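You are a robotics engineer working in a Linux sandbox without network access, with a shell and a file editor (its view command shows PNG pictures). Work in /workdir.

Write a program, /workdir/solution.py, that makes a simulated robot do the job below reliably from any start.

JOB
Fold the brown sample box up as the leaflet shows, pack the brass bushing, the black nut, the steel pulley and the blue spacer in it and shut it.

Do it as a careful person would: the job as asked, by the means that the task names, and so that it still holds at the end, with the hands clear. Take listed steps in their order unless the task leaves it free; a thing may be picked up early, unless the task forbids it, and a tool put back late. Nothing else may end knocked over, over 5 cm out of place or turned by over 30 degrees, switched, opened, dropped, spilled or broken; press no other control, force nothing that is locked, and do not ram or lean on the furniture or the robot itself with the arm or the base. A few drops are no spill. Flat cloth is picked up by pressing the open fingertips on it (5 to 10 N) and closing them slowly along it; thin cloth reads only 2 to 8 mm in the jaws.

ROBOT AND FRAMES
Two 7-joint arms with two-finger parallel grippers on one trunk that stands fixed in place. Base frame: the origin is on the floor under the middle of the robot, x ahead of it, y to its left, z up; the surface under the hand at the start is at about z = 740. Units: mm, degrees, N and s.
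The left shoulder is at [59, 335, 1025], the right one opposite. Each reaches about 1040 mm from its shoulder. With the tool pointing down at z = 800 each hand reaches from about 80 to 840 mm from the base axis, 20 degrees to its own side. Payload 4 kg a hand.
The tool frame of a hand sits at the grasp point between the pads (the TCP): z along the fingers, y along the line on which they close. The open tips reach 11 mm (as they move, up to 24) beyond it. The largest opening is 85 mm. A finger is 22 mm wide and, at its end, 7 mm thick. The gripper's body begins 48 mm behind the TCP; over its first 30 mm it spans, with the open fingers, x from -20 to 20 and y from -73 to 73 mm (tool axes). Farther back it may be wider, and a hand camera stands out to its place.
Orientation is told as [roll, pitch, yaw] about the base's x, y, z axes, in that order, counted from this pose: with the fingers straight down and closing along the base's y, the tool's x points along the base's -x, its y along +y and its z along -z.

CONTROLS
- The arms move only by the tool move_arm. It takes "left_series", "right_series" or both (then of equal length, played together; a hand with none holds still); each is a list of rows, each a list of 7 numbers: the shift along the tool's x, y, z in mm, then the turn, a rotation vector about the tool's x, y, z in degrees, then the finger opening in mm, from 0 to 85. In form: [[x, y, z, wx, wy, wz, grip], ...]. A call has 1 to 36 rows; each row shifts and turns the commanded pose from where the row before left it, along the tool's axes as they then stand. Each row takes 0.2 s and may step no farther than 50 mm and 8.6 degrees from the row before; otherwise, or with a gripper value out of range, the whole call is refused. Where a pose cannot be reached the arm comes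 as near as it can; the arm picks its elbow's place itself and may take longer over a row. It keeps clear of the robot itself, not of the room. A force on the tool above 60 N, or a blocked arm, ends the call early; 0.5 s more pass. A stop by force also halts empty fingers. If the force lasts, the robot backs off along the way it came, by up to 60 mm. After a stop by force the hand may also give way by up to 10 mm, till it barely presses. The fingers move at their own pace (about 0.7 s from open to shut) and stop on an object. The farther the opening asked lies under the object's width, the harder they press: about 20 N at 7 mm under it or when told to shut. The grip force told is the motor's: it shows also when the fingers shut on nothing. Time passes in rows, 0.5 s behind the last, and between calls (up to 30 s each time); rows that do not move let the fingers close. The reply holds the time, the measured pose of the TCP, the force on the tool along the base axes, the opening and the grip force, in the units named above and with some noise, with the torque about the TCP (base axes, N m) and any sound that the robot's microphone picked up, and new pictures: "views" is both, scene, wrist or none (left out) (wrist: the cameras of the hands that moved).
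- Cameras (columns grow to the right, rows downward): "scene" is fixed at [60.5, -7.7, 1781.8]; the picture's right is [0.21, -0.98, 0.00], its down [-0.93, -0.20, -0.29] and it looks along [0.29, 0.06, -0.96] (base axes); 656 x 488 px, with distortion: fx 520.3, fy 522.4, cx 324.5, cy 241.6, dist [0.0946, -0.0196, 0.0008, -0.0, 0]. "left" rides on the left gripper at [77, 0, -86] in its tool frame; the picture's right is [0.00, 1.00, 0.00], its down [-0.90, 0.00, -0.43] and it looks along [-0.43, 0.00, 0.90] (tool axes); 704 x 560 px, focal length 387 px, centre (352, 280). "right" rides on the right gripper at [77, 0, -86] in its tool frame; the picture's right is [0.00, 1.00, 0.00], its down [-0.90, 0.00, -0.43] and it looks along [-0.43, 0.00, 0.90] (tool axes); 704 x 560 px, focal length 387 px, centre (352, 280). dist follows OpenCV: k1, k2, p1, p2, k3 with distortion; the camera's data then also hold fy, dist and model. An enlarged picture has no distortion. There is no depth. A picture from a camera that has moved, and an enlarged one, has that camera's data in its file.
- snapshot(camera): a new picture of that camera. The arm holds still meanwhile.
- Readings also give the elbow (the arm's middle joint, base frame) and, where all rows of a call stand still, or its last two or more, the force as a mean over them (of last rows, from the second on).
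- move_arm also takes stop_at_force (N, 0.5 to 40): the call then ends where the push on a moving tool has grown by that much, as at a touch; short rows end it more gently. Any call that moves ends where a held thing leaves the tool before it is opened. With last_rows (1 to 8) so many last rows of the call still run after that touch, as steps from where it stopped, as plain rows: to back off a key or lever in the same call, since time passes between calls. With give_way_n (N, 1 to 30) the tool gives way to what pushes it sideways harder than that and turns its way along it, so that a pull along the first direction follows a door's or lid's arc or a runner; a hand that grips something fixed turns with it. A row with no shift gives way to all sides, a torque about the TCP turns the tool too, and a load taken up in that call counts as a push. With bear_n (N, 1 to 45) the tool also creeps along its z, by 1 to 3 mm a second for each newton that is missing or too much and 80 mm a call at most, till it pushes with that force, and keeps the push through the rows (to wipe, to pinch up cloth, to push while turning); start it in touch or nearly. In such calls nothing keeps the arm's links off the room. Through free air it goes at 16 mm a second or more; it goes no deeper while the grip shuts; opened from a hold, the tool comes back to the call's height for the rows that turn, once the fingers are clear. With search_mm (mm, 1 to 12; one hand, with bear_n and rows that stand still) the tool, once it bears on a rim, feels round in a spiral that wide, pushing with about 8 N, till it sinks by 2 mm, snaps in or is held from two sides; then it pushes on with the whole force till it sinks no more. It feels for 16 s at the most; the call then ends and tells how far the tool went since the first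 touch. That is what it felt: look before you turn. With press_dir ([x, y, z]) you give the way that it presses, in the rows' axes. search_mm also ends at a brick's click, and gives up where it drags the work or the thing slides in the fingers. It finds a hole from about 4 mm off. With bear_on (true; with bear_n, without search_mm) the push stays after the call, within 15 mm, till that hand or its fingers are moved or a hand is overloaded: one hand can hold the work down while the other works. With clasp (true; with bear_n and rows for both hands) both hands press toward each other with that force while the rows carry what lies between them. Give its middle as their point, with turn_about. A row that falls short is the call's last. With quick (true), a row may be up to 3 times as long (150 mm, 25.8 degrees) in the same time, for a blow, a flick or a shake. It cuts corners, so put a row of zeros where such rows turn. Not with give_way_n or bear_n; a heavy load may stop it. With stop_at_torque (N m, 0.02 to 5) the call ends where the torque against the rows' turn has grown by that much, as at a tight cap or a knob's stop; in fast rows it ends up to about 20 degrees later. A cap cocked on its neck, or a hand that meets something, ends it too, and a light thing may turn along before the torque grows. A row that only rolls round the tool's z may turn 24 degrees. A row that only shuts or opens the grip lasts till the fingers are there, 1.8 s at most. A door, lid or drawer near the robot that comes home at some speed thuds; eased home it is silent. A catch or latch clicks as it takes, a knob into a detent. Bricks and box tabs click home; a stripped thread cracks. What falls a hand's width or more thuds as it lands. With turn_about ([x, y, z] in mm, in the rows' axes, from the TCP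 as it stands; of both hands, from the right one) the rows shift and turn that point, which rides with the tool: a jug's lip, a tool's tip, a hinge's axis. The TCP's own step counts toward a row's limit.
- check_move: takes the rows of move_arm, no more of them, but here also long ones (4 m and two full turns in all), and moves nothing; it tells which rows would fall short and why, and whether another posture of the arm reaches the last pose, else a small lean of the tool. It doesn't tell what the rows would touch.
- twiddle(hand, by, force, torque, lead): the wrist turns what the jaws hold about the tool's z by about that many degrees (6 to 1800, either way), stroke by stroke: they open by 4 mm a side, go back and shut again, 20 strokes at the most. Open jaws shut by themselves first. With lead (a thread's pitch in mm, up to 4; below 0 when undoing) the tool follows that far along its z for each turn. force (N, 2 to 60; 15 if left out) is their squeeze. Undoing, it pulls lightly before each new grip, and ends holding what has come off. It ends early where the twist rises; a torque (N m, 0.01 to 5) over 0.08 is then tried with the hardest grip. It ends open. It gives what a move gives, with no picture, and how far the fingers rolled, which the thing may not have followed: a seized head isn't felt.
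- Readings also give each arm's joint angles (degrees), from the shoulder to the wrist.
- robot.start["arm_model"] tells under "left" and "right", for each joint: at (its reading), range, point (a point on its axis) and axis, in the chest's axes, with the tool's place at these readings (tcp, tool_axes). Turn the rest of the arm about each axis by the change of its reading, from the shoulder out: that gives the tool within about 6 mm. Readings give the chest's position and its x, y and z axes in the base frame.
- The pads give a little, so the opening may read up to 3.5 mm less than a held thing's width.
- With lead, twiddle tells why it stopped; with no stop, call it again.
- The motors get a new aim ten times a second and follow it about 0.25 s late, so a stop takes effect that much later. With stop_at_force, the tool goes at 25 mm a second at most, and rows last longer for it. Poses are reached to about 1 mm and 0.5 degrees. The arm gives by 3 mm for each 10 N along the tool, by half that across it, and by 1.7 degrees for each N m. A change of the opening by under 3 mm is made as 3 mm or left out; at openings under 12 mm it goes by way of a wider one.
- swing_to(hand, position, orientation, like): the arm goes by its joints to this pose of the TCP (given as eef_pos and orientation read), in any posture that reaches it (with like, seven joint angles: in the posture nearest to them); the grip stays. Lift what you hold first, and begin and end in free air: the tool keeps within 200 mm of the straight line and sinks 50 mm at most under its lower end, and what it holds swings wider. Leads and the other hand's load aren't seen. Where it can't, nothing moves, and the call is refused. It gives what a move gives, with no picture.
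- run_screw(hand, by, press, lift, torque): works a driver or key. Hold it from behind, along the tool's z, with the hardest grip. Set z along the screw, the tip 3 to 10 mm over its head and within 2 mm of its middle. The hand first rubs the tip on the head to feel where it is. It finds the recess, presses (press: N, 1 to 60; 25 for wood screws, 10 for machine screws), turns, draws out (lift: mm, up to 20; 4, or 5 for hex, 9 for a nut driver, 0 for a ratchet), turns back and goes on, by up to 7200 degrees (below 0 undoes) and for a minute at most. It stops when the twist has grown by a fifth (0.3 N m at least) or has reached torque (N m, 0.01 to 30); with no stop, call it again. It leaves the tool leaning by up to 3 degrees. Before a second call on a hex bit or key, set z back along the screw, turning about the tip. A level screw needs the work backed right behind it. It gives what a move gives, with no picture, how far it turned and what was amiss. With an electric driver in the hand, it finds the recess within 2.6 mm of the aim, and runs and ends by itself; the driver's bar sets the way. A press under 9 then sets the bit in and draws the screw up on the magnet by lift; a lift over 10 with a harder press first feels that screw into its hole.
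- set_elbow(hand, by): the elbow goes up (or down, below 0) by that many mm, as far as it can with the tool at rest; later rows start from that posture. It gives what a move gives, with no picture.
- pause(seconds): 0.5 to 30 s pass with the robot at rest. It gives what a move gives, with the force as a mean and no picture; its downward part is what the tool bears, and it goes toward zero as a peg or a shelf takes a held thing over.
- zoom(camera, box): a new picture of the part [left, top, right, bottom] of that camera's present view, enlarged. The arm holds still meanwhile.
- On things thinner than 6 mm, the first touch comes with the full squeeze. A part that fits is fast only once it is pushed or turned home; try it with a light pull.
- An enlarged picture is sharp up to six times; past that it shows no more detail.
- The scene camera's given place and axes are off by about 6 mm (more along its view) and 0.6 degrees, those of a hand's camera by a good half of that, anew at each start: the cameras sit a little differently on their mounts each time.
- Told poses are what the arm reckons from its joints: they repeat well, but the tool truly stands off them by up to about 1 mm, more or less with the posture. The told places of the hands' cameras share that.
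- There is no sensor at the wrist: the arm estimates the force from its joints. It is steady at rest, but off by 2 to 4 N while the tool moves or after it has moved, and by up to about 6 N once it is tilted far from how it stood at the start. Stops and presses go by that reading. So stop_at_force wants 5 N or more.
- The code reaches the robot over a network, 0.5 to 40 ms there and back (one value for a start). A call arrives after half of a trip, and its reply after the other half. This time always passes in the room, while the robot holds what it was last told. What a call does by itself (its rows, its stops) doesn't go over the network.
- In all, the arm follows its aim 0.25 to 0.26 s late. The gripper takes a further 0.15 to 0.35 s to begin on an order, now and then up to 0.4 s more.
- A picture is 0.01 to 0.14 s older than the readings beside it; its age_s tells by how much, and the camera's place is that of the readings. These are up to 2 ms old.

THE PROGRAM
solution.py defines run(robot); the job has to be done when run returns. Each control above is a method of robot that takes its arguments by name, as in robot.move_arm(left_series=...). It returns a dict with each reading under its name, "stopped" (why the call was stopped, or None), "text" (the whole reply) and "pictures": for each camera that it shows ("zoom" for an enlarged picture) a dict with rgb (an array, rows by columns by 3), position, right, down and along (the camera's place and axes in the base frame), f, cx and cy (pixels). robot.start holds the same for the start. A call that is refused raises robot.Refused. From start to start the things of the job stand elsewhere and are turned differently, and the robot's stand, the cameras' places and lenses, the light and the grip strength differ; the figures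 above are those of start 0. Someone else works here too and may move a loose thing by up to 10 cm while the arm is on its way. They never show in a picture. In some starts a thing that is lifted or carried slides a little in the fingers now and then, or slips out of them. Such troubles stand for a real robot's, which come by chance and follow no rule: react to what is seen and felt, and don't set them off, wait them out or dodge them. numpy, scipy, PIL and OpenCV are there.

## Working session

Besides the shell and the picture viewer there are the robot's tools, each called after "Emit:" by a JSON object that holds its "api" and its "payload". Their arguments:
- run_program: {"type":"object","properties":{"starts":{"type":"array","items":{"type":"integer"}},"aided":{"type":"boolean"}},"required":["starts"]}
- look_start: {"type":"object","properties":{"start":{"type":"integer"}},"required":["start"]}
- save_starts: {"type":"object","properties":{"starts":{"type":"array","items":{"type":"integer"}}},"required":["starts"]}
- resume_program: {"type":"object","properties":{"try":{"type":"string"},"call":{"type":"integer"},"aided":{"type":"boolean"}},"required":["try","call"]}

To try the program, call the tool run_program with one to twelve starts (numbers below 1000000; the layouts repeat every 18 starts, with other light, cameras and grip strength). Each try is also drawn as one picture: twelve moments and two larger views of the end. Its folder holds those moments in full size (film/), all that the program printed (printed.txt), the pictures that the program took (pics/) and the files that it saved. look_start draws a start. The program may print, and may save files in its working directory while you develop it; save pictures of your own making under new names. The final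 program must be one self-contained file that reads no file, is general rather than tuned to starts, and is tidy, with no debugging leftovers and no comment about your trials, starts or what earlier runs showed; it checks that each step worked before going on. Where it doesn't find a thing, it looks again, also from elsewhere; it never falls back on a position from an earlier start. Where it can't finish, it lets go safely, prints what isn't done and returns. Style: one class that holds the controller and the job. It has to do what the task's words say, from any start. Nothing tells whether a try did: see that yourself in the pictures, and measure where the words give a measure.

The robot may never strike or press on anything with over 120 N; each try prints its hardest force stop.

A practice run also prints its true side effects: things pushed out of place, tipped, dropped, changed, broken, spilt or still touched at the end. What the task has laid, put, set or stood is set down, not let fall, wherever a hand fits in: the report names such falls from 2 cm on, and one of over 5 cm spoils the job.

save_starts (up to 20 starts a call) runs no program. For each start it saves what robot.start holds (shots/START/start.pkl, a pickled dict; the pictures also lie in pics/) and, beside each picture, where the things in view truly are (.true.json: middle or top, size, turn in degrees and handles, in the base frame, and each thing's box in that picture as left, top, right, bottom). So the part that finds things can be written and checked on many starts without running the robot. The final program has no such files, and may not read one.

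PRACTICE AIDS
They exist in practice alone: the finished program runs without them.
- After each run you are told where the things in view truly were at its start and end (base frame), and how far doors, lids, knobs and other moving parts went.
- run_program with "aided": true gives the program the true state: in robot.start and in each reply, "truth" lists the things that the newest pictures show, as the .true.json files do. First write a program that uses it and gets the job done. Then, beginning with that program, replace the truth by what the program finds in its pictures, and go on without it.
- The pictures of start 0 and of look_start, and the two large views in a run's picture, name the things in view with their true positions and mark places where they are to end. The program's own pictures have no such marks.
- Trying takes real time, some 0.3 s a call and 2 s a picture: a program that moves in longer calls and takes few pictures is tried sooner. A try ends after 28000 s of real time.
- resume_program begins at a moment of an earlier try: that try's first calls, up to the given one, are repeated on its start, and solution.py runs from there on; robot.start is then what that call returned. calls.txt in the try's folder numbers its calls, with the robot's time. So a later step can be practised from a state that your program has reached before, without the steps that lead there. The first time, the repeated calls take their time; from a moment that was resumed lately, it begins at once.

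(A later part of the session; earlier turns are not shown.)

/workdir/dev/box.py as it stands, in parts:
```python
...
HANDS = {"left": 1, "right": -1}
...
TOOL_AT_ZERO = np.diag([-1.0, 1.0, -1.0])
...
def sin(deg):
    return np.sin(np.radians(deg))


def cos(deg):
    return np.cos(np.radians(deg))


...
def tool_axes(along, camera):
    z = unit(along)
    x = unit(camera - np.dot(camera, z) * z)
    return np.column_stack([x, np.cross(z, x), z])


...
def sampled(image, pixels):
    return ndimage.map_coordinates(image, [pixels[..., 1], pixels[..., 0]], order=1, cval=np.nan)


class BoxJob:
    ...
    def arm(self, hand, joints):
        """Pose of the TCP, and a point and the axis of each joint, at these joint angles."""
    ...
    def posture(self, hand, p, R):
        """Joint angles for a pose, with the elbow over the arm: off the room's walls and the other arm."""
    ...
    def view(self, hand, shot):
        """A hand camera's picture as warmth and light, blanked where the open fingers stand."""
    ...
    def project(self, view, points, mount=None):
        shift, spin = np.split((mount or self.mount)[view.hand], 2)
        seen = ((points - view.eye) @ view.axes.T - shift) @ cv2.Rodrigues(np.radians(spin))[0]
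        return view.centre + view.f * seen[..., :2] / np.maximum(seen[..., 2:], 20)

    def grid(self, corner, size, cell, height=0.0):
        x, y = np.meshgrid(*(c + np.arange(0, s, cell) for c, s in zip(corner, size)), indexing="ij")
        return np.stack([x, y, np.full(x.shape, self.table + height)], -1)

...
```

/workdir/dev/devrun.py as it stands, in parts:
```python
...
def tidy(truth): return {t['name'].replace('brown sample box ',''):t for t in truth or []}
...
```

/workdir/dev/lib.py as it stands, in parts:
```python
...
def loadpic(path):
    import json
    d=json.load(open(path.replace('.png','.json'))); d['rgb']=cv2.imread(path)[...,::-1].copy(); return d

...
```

Emit:
{"api": "run_program", "payload": {"starts": [3,5,13,16], "aided": true}}

```text
start 3: the program ran to its end; ended at 22 s after 7 calls; force stops 0; side effects: none; picture: runs/046_start3/film.png
truly, at the start (base frame, mm): brown sample box middle [385.0, 141.0, 741.0], turned 5.0 degrees; brass bushing middle [518.0, 502.0, 750.0], turned -176.0 degrees; brown sample box inside top [385.0, 143.0, 743.0], turned 5.0 degrees; black nut middle [575.0, 376.0, 748.0], turned -138.0 degrees; steel pulley middle [382.0, -255.0, 749.0], turned 53.0 degrees; blue spacer middle [620.0, 88.0, 749.0], turned -141.0 degrees; brown sample box inner wall middle [397.0, -14.0, 741.0], turned to 0.0 degrees (shut 90.0, open 0.0); brown sample box wall top middle [395.0, 13.0, 741.0], turned to -0.0 degrees (shut 90.0, open 0.0); brown sample box right front ear middle [498.0, 47.0, 741.0], turned to -0.0 degrees (shut 90.0, open 0.0); brown sample box front wall middle [393.0, 40.0, 741.0], turned to -0.0 degrees (shut 90.0, open 0.0); brown sample box right lid wing middle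 [464.0, 347.0, 741.0], turned to 0.0 degrees (shut 90.0, open 0.0); brown sample box lid flap middle [362.0, 427.0, 741.0], turned to 0.0 degrees (shut 90.0, open 0.0); brown sample box lid middle [369.0, 336.0, 741.0], turned to 0.0 degrees (shut 90.0, open 0.0); brown sample box left front ear middle [288.0, 30.0, 741.0], turned to -0.0 degrees (shut 90.0, open 0.0); brown sample box right back ear middle [482.0, 249.0, 741.0], turned to 0.0 degrees (shut 90.0, open 0.0); brown sample box right side middle [490.0, 149.0, 741.0], turned to -0.0 degrees (shut 90.0, open 0.0)
truly, at the end (base frame, mm): brown sample box middle [385.0, 141.0, 741.0], turned 5.0 degrees; brass bushing middle [518.0, 502.0, 750.0], turned -176.0 degrees; brown sample box inside top [385.0, 143.0, 743.0], turned 5.0 degrees; black nut middle [575.0, 376.0, 748.0], turned -138.0 degrees; steel pulley middle [382.0, -255.0, 749.0], turned 53.0 degrees; blue spacer middle [620.0, 88.0, 749.0], turned -141.0 degrees; brown sample box right side middle [490.0, 149.0, 741.0], turned to -0.0 degrees (shut 90.0, open 0.0); brown sample box right back ear middle [482.0, 249.0, 741.0], turned to 0.0 degrees (shut 90.0, open 0.0); brown sample box back wall middle [377.0, 241.0, 741.0], turned to -0.0 degrees (shut 90.0, open 0.0); brown sample box right front ear middle [498.0, 47.0, 741.0], turned to -0.0 degrees (shut 90.0, open 0.0); brown sample box right lid wing middle [464.0, 347.0, 741.0], turned to 0.0 degrees (shut 90.0, open 0.0); leaflet middle [795.0, 112.0, 873.0], turned -86.0 degrees; brown sample box lid middle [369.0, 336.0, 741.0], turned to 0.0 degrees (shut 90.0, open 0.0); brown sample box front wall middle [393.0, 40.0, 741.0], turned to -0.0 degrees (shut 90.0, open 0.0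); brown sample box inner wall middle [397.0, -14.0, 741.0], turned to 0.0 degrees (shut 90.0, open 0.0); brown sample box wall top middle [395.0, 13.0, 741.0], turned to -0.0 degrees (shut 90.0, open 0.0)
truly, parts that move: brown sample box inner wall turns from 90 (shut) to 0 (open) degrees: 0 at the start, 0 to 0 on the way, 0 at the end; brown sample box wall top turns from 90 (shut) to 0 (open) degrees: -0 at the start, -0 to -0 on the way, -0 at the end; brown sample box right front ear turns from 90 (shut) to 0 (open) degrees: -0 at the start, -0 to -0 on the way, -0 at the end; brown sample box front wall turns from 90 (shut) to 0 (open) degrees: -0 at the start, -0 to -0 on the way, -0 at the end; brown sample box right lid wing turns from 90 (shut) to 0 (open) degrees: 0 at the start, 0 to 0 on the way, 0 at the end; brown sample box lid flap turns from 90 (shut) to 0 (open) degrees: 0 at the start, 0 to 0 on the way, 0 at the end; brown sample box lid turns from 90 (shut) to 0 (open) degrees: 0 at the start, 0 to 0 on the way, 0 at the end; brown sample box left front ear turns from 90 (shut) to 0 (open) degrees: -0 at the start, -0 to -0 on the way, -0 at the end
7 survey: err[ 0.2  1.3 -0.1] 
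  parts [2.1 0.9] [1.4 0.8] [-1.4  0.6] [1.3 0.1]
== end @7 t=22

start 5: the program ran to its end; ended at 19 s after 7 calls; force stops 0; side effects: none; picture: runs/046_start5/film.png
truly, at the start (base frame, mm): brown sample box middle [501.0, 57.0, 741.0], turned -144.0 degrees; brass bushing middle [489.0, 419.0, 750.0], turned 67.0 degrees; brown sample box inside top [502.0, 55.0, 743.0], turned -144.0 degrees; black nut middle [564.0, 343.0, 748.0], turned -149.0 degrees; steel pulley middle [558.0, -265.0, 749.0], turned -56.0 degrees; blue spacer middle [637.0, -320.0, 749.0], turned 120.0 degrees; brown sample box left front ear middle [525.0, 202.0, 741.0], turned to -0.0 degrees (shut 90.0, open 0.0); brown sample box wall top middle [424.0, 160.0, 741.0], turned to -0.0 degrees (shut 90.0, open 0.0); brown sample box inner wall middle [408.0, 181.0, 741.0], turned to 0.0 degrees (shut 90.0, open 0.0); brown sample box front wall middle [441.0, 138.0, 741.0], turned to -0.0 degrees (shut 90.0, open 0.0); brown sample box left side middle [586.0, 119.0, 741.0], turned to -0.0 degrees (shut 90.0, open 0.0); brown sample box right back ear middle [475.0, -87.0, 741.0], turned to 0.0 degrees (shut 90.0, open 0.0); brown sample box right lid wing middle [542.0, -160.0, 741.0], turned to 0.0 degrees (shut 90.0, open 0.0); brown sample box right side middle [415.0, -6.0, 741.0], turned to 0.0 degrees (shut 90.0, open 0.0); brown sample box back wall middle [560.0, -25.0, 741.0], turned to -0.0 degrees (shut 90.0, open 0.0); brown sample box right front ear middle [355.0, 76.0, 741.0], turned to -0.0 degrees (shut 90.0, open 0.0)
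truly, at the end (base frame, mm): brown sample box middle [501.0, 57.0, 741.0], turned -144.0 degrees; brass bushing middle [489.0, 419.0, 750.0], turned 67.0 degrees; brown sample box inside top [502.0, 55.0, 743.0], turned -144.0 degrees; black nut middle [564.0, 343.0, 748.0], turned -149.0 degrees; steel pulley middle [558.0, -265.0, 749.0], turned -56.0 degrees; blue spacer middle [637.0, -320.0, 749.0], turned 120.0 degrees; brown sample box left front ear middle [525.0, 202.0, 741.0], turned to -0.0 degrees (shut 90.0, open 0.0); brown sample box right lid wing middle [542.0, -160.0, 741.0], turned to 0.0 degrees (shut 90.0, open 0.0); brown sample box front wall middle [441.0, 138.0, 741.0], turned to -0.0 degrees (shut 90.0, open 0.0); brown sample box wall top middle [424.0, 160.0, 741.0], turned to -0.0 degrees (shut 90.0, open 0.0); brown sample box left side middle [586.0, 119.0, 741.0], turned to -0.0 degrees (shut 90.0, open 0.0); brown sample box inner wall middle [408.0, 181.0, 741.0], turned to 0.0 degrees (shut 90.0, open 0.0); brown sample box right back ear middle [475.0, -87.0, 741.0], turned to 0.0 degrees (shut 90.0, open 0.0); leaflet middle [798.0, 192.0, 873.0], turned -74.0 degrees; brown sample box lid middle [617.0, -101.0, 741.0], turned to 0.0 degrees (shut 90.0, open 0.0); brown sample box lid flap middle [671.0, -175.0, 741.0], turned to 0.0 degrees (shut 90.0, open 0.0)
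truly, parts that move: brown sample box left front ear turns from 90 (shut) to 0 (open) degrees: -0 at the start, -0 to -0 on the way, -0 at the end; brown sample box wall top turns from 90 (shut) to 0 (open) degrees: -0 at the start, -0 to -0 on the way, -0 at the end; brown sample box inner wall turns from 90 (shut) to 0 (open) degrees: 0 at the start, 0 to 0 on the way, 0 at the end; brown sample box front wall turns from 90 (shut) to 0 (open) degrees: -0 at the start, -0 to -0 on the way, -0 at the end; brown sample box left side turns from 90 (shut) to 0 (open) degrees: -0 at the start, -0 to -0 on the way, -0 at the end; brown sample box right back ear turns from 90 (shut) to 0 (open) degrees: 0 at the start, 0 to 0 on the way, 0 at the end; brown sample box right lid wing turns from 90 (shut) to 0 (open) degrees: 0 at the start, 0 to 0 on the way, 0 at the end; brown sample box right side turns from 90 (shut) to 0 (open) degrees: 0 at the start, 0 to 0 on the way, 0 at the end
  !elbow 1 [121.0, 434.0, 1427.9] [43.9, -334.2, 1445.0]
7 survey: err[-1.5  1.1  0.2] 
  parts [-2.6 -1.1] [-2.6  0.3] [-0.9  0.4] [1.3 0.8]
== end @7 t=19

start 13: the program ran to its end; ended at 21 s after 7 calls; force stops 0; side effects: none; picture: runs/046_start13/film.png
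truly, at the start (base frame, mm): brown sample box middle [380.0, 199.0, 741.0], turned -178.0 degrees; brass bushing middle [550.0, 431.0, 750.0], turned -100.0 degrees; brown sample box inside top [380.0, 197.0, 743.0], turned -178.0 degrees; black nut middle [462.0, 398.0, 748.0], turned 174.0 degrees; steel pulley middle [243.0, -234.0, 749.0], turned -6.0 degrees; blue spacer middle [453.0, -282.0, 749.0], turned -88.0 degrees; brown sample box left front ear middle [483.0, 304.0, 741.0], turned to -0.0 degrees (shut 90.0, open 0.0); brown sample box left lid wing middle [481.0, 2.0, 741.0], turned to 0.0 degrees (shut 90.0, open 0.0); brown sample box lid middle [386.0, 3.0, 741.0], turned to 0.0 degrees (shut 90.0, open 0.0); brown sample box lid flap middle [388.0, -88.0, 741.0], turned to 0.0 degrees (shut 90.0, open 0.0); brown sample box inner wall middle [376.0, 354.0, 741.0], turned to 0.0 degrees (shut 90.0, open 0.0); brown sample box wall top middle [377.0, 327.0, 741.0], turned to -0.0 degrees (shut 90.0, open 0.0); brown sample box front wall middle [377.0, 300.0, 741.0], turned to -0.0 degrees (shut 90.0, open 0.0); brown sample box left back ear middle [488.0, 102.0, 741.0], turned to 0.0 degrees (shut 90.0, open 0.0); brown sample box back wall middle [383.0, 98.0, 741.0], turned to -0.0 degrees (shut 90.0, open 0.0); brown sample box left side middle [486.0, 202.0, 741.0], turned to -0.0 degrees (shut 90.0, open 0.0)
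truly, at the end (base frame, mm): brown sample box middle [380.0, 199.0, 741.0], turned -178.0 degrees; brass bushing middle [550.0, 431.0, 750.0], turned -100.0 degrees; brown sample box inside top [380.0, 197.0, 743.0], turned -178.0 degrees; black nut middle [462.0, 398.0, 748.0], turned 174.0 degrees; steel pulley middle [243.0, -234.0, 749.0], turned -6.0 degrees; blue spacer middle [453.0, -282.0, 749.0], turned -88.0 degrees; leaflet middle [659.0, 148.0, 873.0], turned -93.0 degrees; brown sample box left side middle [486.0, 202.0, 741.0], turned to -0.0 degrees (shut 90.0, open 0.0); brown sample box left back ear middle [488.0, 102.0, 741.0], turned to 0.0 degrees (shut 90.0, open 0.0); brown sample box left front ear middle [483.0, 304.0, 741.0], turned to -0.0 degrees (shut 90.0, open 0.0); brown sample box back wall middle [383.0, 98.0, 741.0], turned to -0.0 degrees (shut 90.0, open 0.0); brown sample box lid flap middle [388.0, -88.0, 741.0], turned to 0.0 degrees (shut 90.0, open 0.0); brown sample box front wall middle [377.0, 300.0, 741.0], turned to -0.0 degrees (shut 90.0, open 0.0); brown sample box wall top middle [377.0, 327.0, 741.0], turned to -0.0 degrees (shut 90.0, open 0.0); brown sample box left lid wing middle [481.0, 2.0, 741.0], turned to 0.0 degrees (shut 90.0, open 0.0); brown sample box inner wall middle [376.0, 354.0, 741.0], turned to 0.0 degrees (shut 90.0, open 0.0)
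truly, parts that move: brown sample box left front ear turns from 90 (shut) to 0 (open) degrees: -0 at the start, -0 to -0 on the way, -0 at the end; brown sample box left lid wing turns from 90 (shut) to 0 (open) degrees: 0 at the start, 0 to 0 on the way, 0 at the end; brown sample box lid turns from 90 (shut) to 0 (open) degrees: 0 at the start, 0 to 0 on the way, 0 at the end; brown sample box lid flap turns from 90 (shut) to 0 (open) degrees: 0 at the start, 0 to 0 on the way, 0 at the end; brown sample box inner wall turns from 90 (shut) to 0 (open) degrees: 0 at the start, 0 to 0 on the way, 0 at the end; brown sample box wall top turns from 90 (shut) to 0 (open) degrees: -0 at the start, -0 to -0 on the way, -0 at the end; brown sample box front wall turns from 90 (shut) to 0 (open) degrees: -0 at the start, -0 to -0 on the way, -0 at the end; brown sample box left back ear turns from 90 (shut) to 0 (open) degrees: 0 at the start, 0 to 0 on the way, 0 at the end
7 survey: err[-0.7 -0.4  0.2] 
  parts [-0.7 -2.4] [-0.7 -1.2] [-1.6  0.7] [0.6 0.6]
== end @7 t=20

start 16: the program ran to its end; ended at 21 s after 7 calls; force stops 0; side effects: none; picture: runs/046_start16/film.png
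truly, at the start (base frame, mm): brown sample box middle [407.0, -123.0, 741.0], turned -144.0 degrees; brass bushing middle [519.0, 238.0, 750.0], turned 55.0 degrees; brown sample box inside top [408.0, -125.0, 743.0], turned -144.0 degrees; black nut middle [451.0, 287.0, 748.0], turned 3.0 degrees; steel pulley middle [512.0, -468.0, 749.0], turned 180.0 degrees; blue spacer middle [324.0, -360.0, 749.0], turned -114.0 degrees; brown sample box lid flap middle [576.0, -356.0, 741.0], turned to 0.0 degrees (shut 90.0, open 0.0); brown sample box right lid wing middle [447.0, -341.0, 741.0], turned to 0.0 degrees (shut 90.0, open 0.0); brown sample box lid middle [522.0, -282.0, 741.0], turned to 0.0 degrees (shut 90.0, open 0.0); brown sample box left front ear middle [432.0, 22.0, 741.0], turned to -0.0 degrees (shut 90.0, open 0.0); brown sample box right back ear middle [380.0, -266.0, 741.0], turned to 0.0 degrees (shut 90.0, open 0.0); brown sample box left side middle [493.0, -61.0, 741.0], turned to -0.0 degrees (shut 90.0, open 0.0); brown sample box left lid wing middle [601.0, -229.0, 741.0], turned to 0.0 degrees (shut 90.0, open 0.0); brown sample box back wall middle [466.0, -205.0, 741.0], turned to -0.0 degrees (shut 90.0, open 0.0); brown sample box inner wall middle [316.0, 2.0, 741.0], turned to 0.0 degrees (shut 90.0, open 0.0); brown sample box wall top middle [332.0, -20.0, 741.0], turned to -0.0 degrees (shut 90.0, open 0.0)
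truly, at the end (base frame, mm): brown sample box middle [407.0, -123.0, 741.0], turned -144.0 degrees; brass bushing middle [519.0, 238.0, 750.0], turned 55.0 degrees; brown sample box inside top [408.0, -125.0, 743.0], turned -144.0 degrees; black nut middle [451.0, 287.0, 748.0], turned 3.0 degrees; steel pulley middle [512.0, -468.0, 749.0], turned 180.0 degrees; blue spacer middle [324.0, -360.0, 749.0], turned -114.0 degrees; brown sample box back wall middle [466.0, -205.0, 741.0], turned to -0.0 degrees (shut 90.0, open 0.0); brown sample box left back ear middle [551.0, -143.0, 741.0], turned to 0.0 degrees (shut 90.0, open 0.0); brown sample box lid middle [522.0, -282.0, 741.0], turned to 0.0 degrees (shut 90.0, open 0.0); brown sample box left lid wing middle [601.0, -229.0, 741.0], turned to 0.0 degrees (shut 90.0, open 0.0); brown sample box left side middle [493.0, -61.0, 741.0], turned to -0.0 degrees (shut 90.0, open 0.0); brown sample box right back ear middle [380.0, -266.0, 741.0], turned to 0.0 degrees (shut 90.0, open 0.0); brown sample box right lid wing middle [447.0, -341.0, 741.0], turned to 0.0 degrees (shut 90.0, open 0.0); brown sample box lid flap middle [576.0, -356.0, 741.0], turned to 0.0 degrees (shut 90.0, open 0.0); leaflet middle [806.0, -103.0, 873.0], turned -91.0 degrees; brown sample box right side middle [321.0, -185.0, 741.0], turned to -0.0 degrees (shut 90.0, open 0.0)
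truly, parts that move: brown sample box lid flap turns from 90 (shut) to 0 (open) degrees: 0 at the start, 0 to 0 on the way, 0 at the end; brown sample box right lid wing turns from 90 (shut) to 0 (open) degrees: 0 at the start, 0 to 0 on the way, 0 at the end; brown sample box lid turns from 90 (shut) to 0 (open) degrees: 0 at the start, 0 to 0 on the way, 0 at the end; brown sample box left front ear turns from 90 (shut) to 0 (open) degrees: -0 at the start, -0 to -0 on the way, -0 at the end; brown sample box right back ear turns from 90 (shut) to 0 (open) degrees: 0 at the start, 0 to 0 on the way, 0 at the end; brown sample box left side turns from 90 (shut) to 0 (open) degrees: -0 at the start, -0 to -0 on the way, -0 at the end; brown sample box left lid wing turns from 90 (shut) to 0 (open) degrees: 0 at the start, 0 to 0 on the way, 0 at the end; brown sample box back wall turns from 90 (shut) to 0 (open) degrees: -0 at the start, -0 to -0 on the way, -0 at the end
7 survey: err[0.1 0.1 0.2] 
  parts [-1.1  0.4] [-1.3  1. ] [-0.4 -0.1] [ 0.8 -0.9]
== end @7 t=21
```

```bash
cd /workdir; ls runs/046_start3 runs/046_start3/pics; cat > dev/off.py <<'E'
import sys; sys.path.insert(0,'/workdir/dev')
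import box as B, devrun as D, pickle, json, numpy as np, time, cv2, types, glob, os
from lib import loadpic
np.set_printoptions(precision=1,suppress=True,linewidth=200)
def job():
    s=pickle.load(open('/workdir/shots/0/start.pkl','rb')); return B.BoxJob(types.SimpleNamespace(start=s))
def load(j,run,calls):
    V=[];T={}
    for c in calls:
        f=[f for f in glob.glob(f'{run}/pics/{c:03d}_*.png') if 'scene' not in f][0]; h=f.split('_')[-1][:-4]
        p=loadpic(f); v=j.view(h,p); v.rgb=p['rgb']; V.append(v)
        if os.path.exists(f'{run}/truth_{c:03d}.pkl'): T.update(D.tidy(pickle.load(open(f'{run}/truth_{c:03d}.pkl','rb'))['truth']))
    return V,T
E
cat > dev/t2.py <<'E'
from off import *
tiles=[]
for run in sorted(glob.glob('/workdir/runs/046_*')):
    j=job(); V,T=load(j,run,[2,3,6,7])
    P=j.grid(B.MAP_CORNER,B.MAP_SIZE,3)
    row=[]
    rgb=np.zeros(P.shape); n=np.zeros(P.shape[:2]); bare=np.zeros(P.shape[:2])
    for v in V:
        px=j.project(v,P); w=B.sampled(v.warmth,px); l=B.sampled(v.light,px)
        ok=np.isfinite(w); n+=ok; bare+=(np.abs(w)<0.022)&(l>0.45)
        rgb+=np.nan_to_num(np.stack([B.sampled(v.rgb[...,k].astype(float),px) for k in(2,1,0)],-1))*ok[...,None]
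    a=(rgb/np.maximum(n,1)[...,None]).astype(np.uint8)
    b=np.stack([bare/np.maximum(n,1)*255,(bare>0)*255,n*60],-1).astype(np.uint8)
    tiles.append(np.vstack([a[::-1,::-1],b[::-1,::-1]]))
cv2.imwrite('/workdir/pics/a.png',np.hstack(tiles))
E
cd dev; python t2.py
```

```text
runs/046_start3:
calls.txt
film
film.png
pics
printed.txt
solution.py
truth_002.pkl
truth_003.pkl
truth_006.pkl
truth_007.pkl

runs/046_start3/pics:
000_left.json
000_left.png
000_right.json
000_right.png
000_scene.json
000_scene.png
002_left.json
002_left.png
003_right.json
003_right.png
008_left.json
008_left.png
009_right.json
009_right.pngTraceback (most recent call last):
  File "/workdir/dev/t2.py", line 4, in <module>
    j=job(); V,T=load(j,run,[2,3,6,7])
                 ~~~~^^^^^^^^^^^^^^^^^
  File "/workdir/dev/off.py", line 10, in load
    f=[f for f in glob.glob(f'{run}/pics/{c:03d}_*.png') if 'scene' not in f][0]; h=f.split('_')[-1][:-4]
      ~~~~~~~~~~~~~~~~~~~~~~~~~~~~~~~~~~~~~~~~~~~~~~~~~~~~~~~~~~~~~~~~~~~~~~~^^^
IndexError: list index out of range
```

View /workdir/pics/a.png

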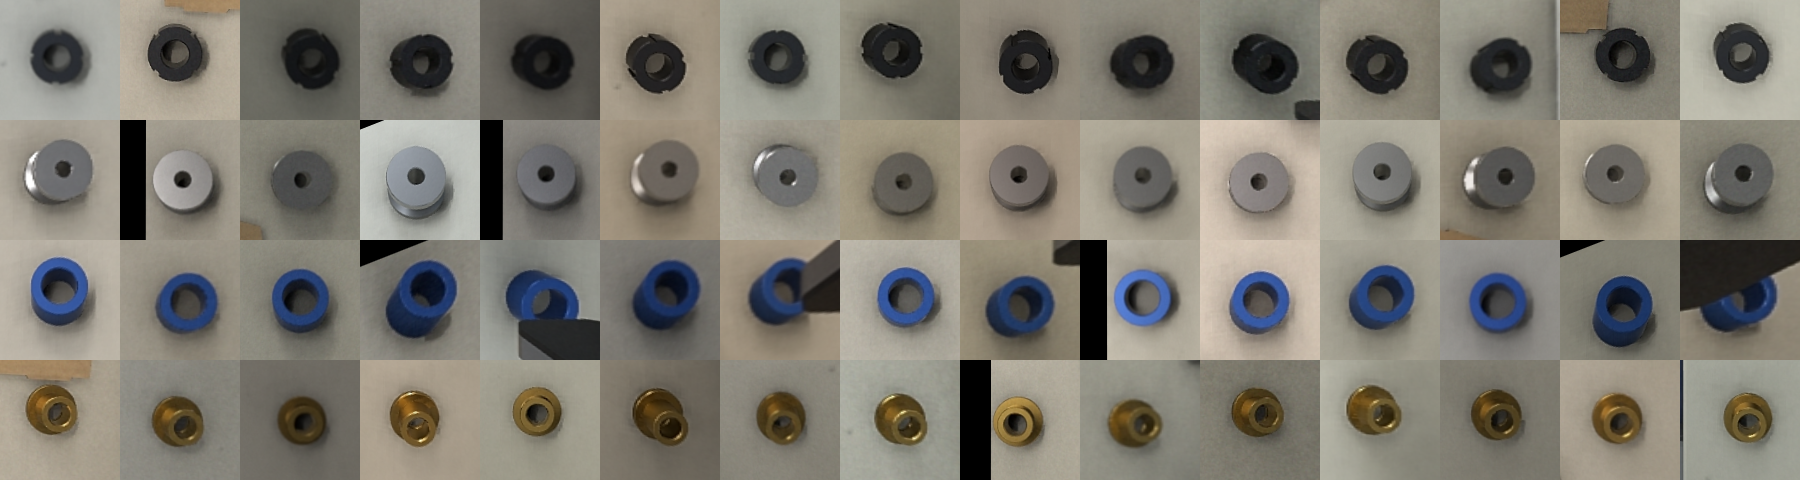

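```bash
cd /workdir/dev; python - <<'E'
s=open('off.py').read()
s=s[:s.index('def load')]+'''def index(run):
    P=sorted(f for f in glob.glob(f'{run}/pics/*.png') if '/000_' not in f); K=sorted(glob.glob(f'{run}/truth_*.pkl'))
    if len(P)!=len(K): print('count mismatch',len(P),len(K))
    return {int(k[-7:-4]):(p,k) for p,k in zip(P[-len(K):],K)}
def load(j,run,calls,state=False):
    V=[];T={};I=index(run)
    for c in calls:
        f,k=I[c]; h=f.split('_')[-1][:-4]; d=pickle.load(open(k,'rb'))
        if state: j.box=dict(d['box']); j.mount=d['mount']; j.white=d['white']
        p=loadpic(f); v=j.view(h,p); v.rgb=p['rgb']; V.append(v); T.update(D.tidy(d['truth']))
    return V,T
'''
open('off.py','w').write(s)
E
python t2.py; cat ../runs/046_start3/calls.txt | cut -c1-150
```

```text
1 3.8 s move_arm
2 3.9 s snapshot
3 3.9 s snapshot
4 13.1 s swing_to
5 22.3 s swing_to
6 22.4 s snapshot
7 22.4 s snapshot
```

View /workdir/pics/a.png

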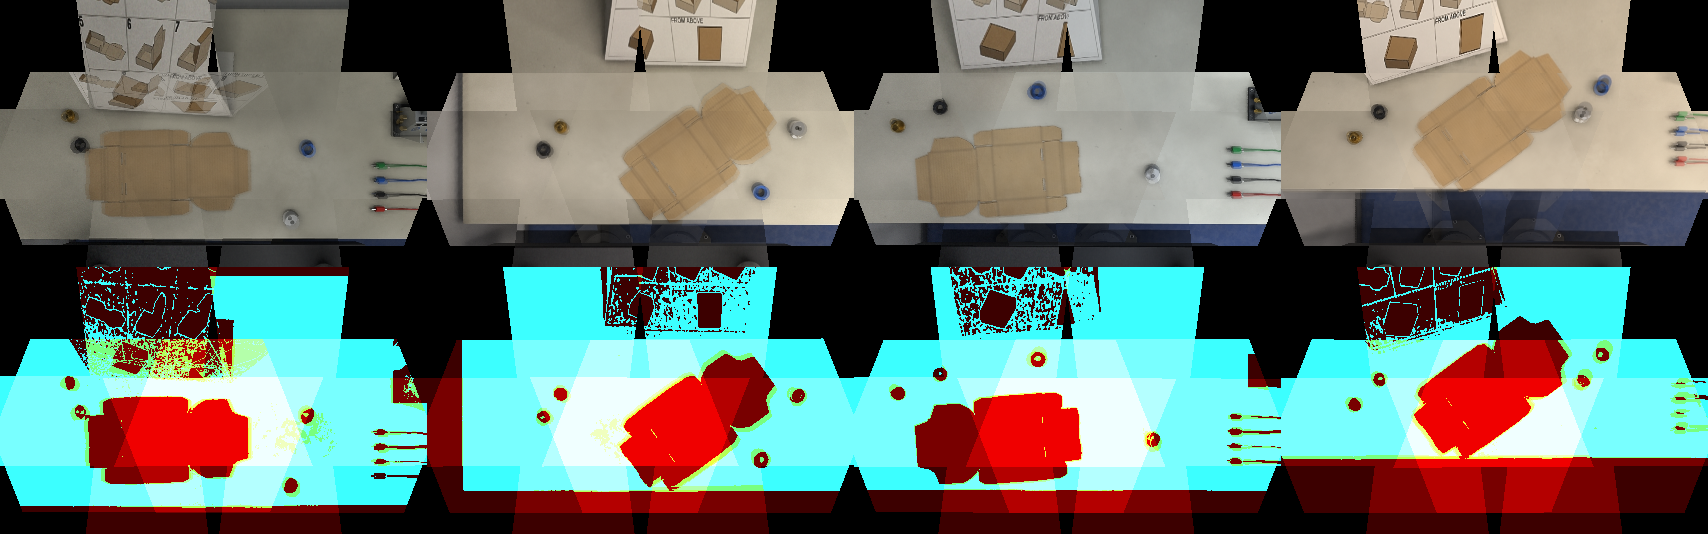

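```bash
cd /workdir/dev; cat > t3.py <<'E'
from off import *
from box import *
j=job()
for h,sg in HANDS.items():
    for name,tip,R in (('A0',(330,sg*200,1140),TOOL_AT_ZERO),('A',(400,sg*220,1140),tool_axes([sin(16),0,-cos(16)],-X)),('A2',(400,sg*150,1140),tool_axes([sin(16),0,-cos(16)],-X)),('B',(520,sg*220,1110),tool_axes([-sin(8),0,-cos(8)],X))):
        p=np.array(tip)-11*R[:,2]; q=j.posture(h,p,R); a=j.arm(h,q); print(h,name,q,np.linalg.norm(a[0]-p).round(),a[2][3])
for i in range(0,18,3):
    s=pickle.load(open(f'/workdir/shots/{i}/start.pkl','rb')); print(s['left_joint angles'],s['left_elbow'],s['right_joint angles'])
E
python t3.py
```

```text
left A0 [   8.5   -1.6  -16.1   88.7   -0.5   92.8 -170. ] 0.0 [  47.5  337.6 1445.4]
left A [  -3.7   -5.4  -23.5   94.     3.3   75.8 -170. ] 0.0 [  17.7  333.2 1443.5]
left A2 [  17.    -0.2  -18.    89.7    9.2   77.4 -170. ] 0.0 [  58.5  336.5 1445.6]
left B [ 16.2  28.9   8.1  54.9  -5.3 104.3  -9.8] 0.0 [ 257.7  278.2 1392.7]
right A0 [   8.5   -1.6  -16.1   88.7   -0.5   92.8 -170. ] 0.0 [  47.6 -337.5 1445.4]
right A [  -3.6   -5.4  -23.4   94.     3.3   75.8 -170. ] 0.0 [  17.8 -333.2 1443.5]
right A2 [  17.    -0.2  -17.9   89.7    9.2   77.4 -170. ] 0.0 [  58.5 -336.4 1445.6]
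right B [ 16.2  28.9   8.1  54.9  -5.3 104.3  -9.8] 0.0 [ 257.7 -278.2 1392.7]
[-15.4, 23.3, -42.9, 79.5, 15.8, 83.3, 153.0] [215.1, 380.0, 1413.2] [13.6, 22.1, -26.3, 77.4, 9.7, 82.6, 140.5]
[15.8, 19.4, 37.3, 94.4, -12.3, 70.4, -155.8] [199.9, 297.0, 1419.9] [22.0, 29.0, -21.3, 82.2, 10.7, 70.9, 135.6]
[-39.3, 40.5, -76.8, 88.3, 39.7, 82.7, 140.5] [260.9, 508.0, 1348.9] [-10.0, 29.7, -47.0, 75.9, 21.5, 83.2, 144.4]
[-8.5, 21.6, -28.6, 88.5, 10.6, 72.7, 158.4] [209.0, 358.9, 1417.1] [-7.9, 30.5, -45.0, 76.9, 21.3, 81.1, 143.7]
[-12.3, 25.0, -39.9, 83.1, 16.1, 77.8, 151.5] [229.1, 374.1, 1408.1] [-38.0, 38.9, -81.6, 91.1, 39.0, 83.7, 134.0]
[-9.2, 32.5, -47.4, 80.1, 23.9, 77.6, 141.2] [277.9, 373.1, 1381.9] [-24.8, 29.6, -58.4, 86.8, 25.5, 77.8, 144.4]
```

```bash
cd /workdir/dev; cat > t2.py <<'E'
from off import *
from scipy import ndimage
tiles=[]
for i in range(18):
    s=pickle.load(open(f'/workdir/shots/{i}/start.pkl','rb'))
    j=job(); V=[j.view(h,s['pictures'][h]) for h in B.HANDS]
    P=j.grid(B.MAP_CORNER,B.MAP_SIZE,4)
    n=np.zeros(P.shape[:2]); bare=np.zeros(P.shape[:2])
    for v in V:
        px=j.project(v,P)
        L=np.log(v.light); rough=np.abs(cv2.GaussianBlur(L,(0,0),0.7)-cv2.GaussianBlur(L,(0,0),2.5))
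        other=(np.abs(cv2.GaussianBlur(v.warmth,(0,0),2))>0.03)|(v.light<0.4)|(rough>0.03)
        other=ndimage.maximum_filter(other,7)+0*rough
        o=B.sampled(other,px); ok=np.isfinite(o); n+=ok; bare+=(o<0.5)
    b=np.stack([bare/np.maximum(n,1)*255,(bare>0)*255,n*60],-1).astype(np.uint8)
    tiles.append(b[::-1,::-1])
cv2.imwrite('/workdir/pics/a.png',np.vstack([np.hstack(tiles[k:k+6]) for k in(0,6,12)]))
E
python t2.py
```

```text
(no output)
```

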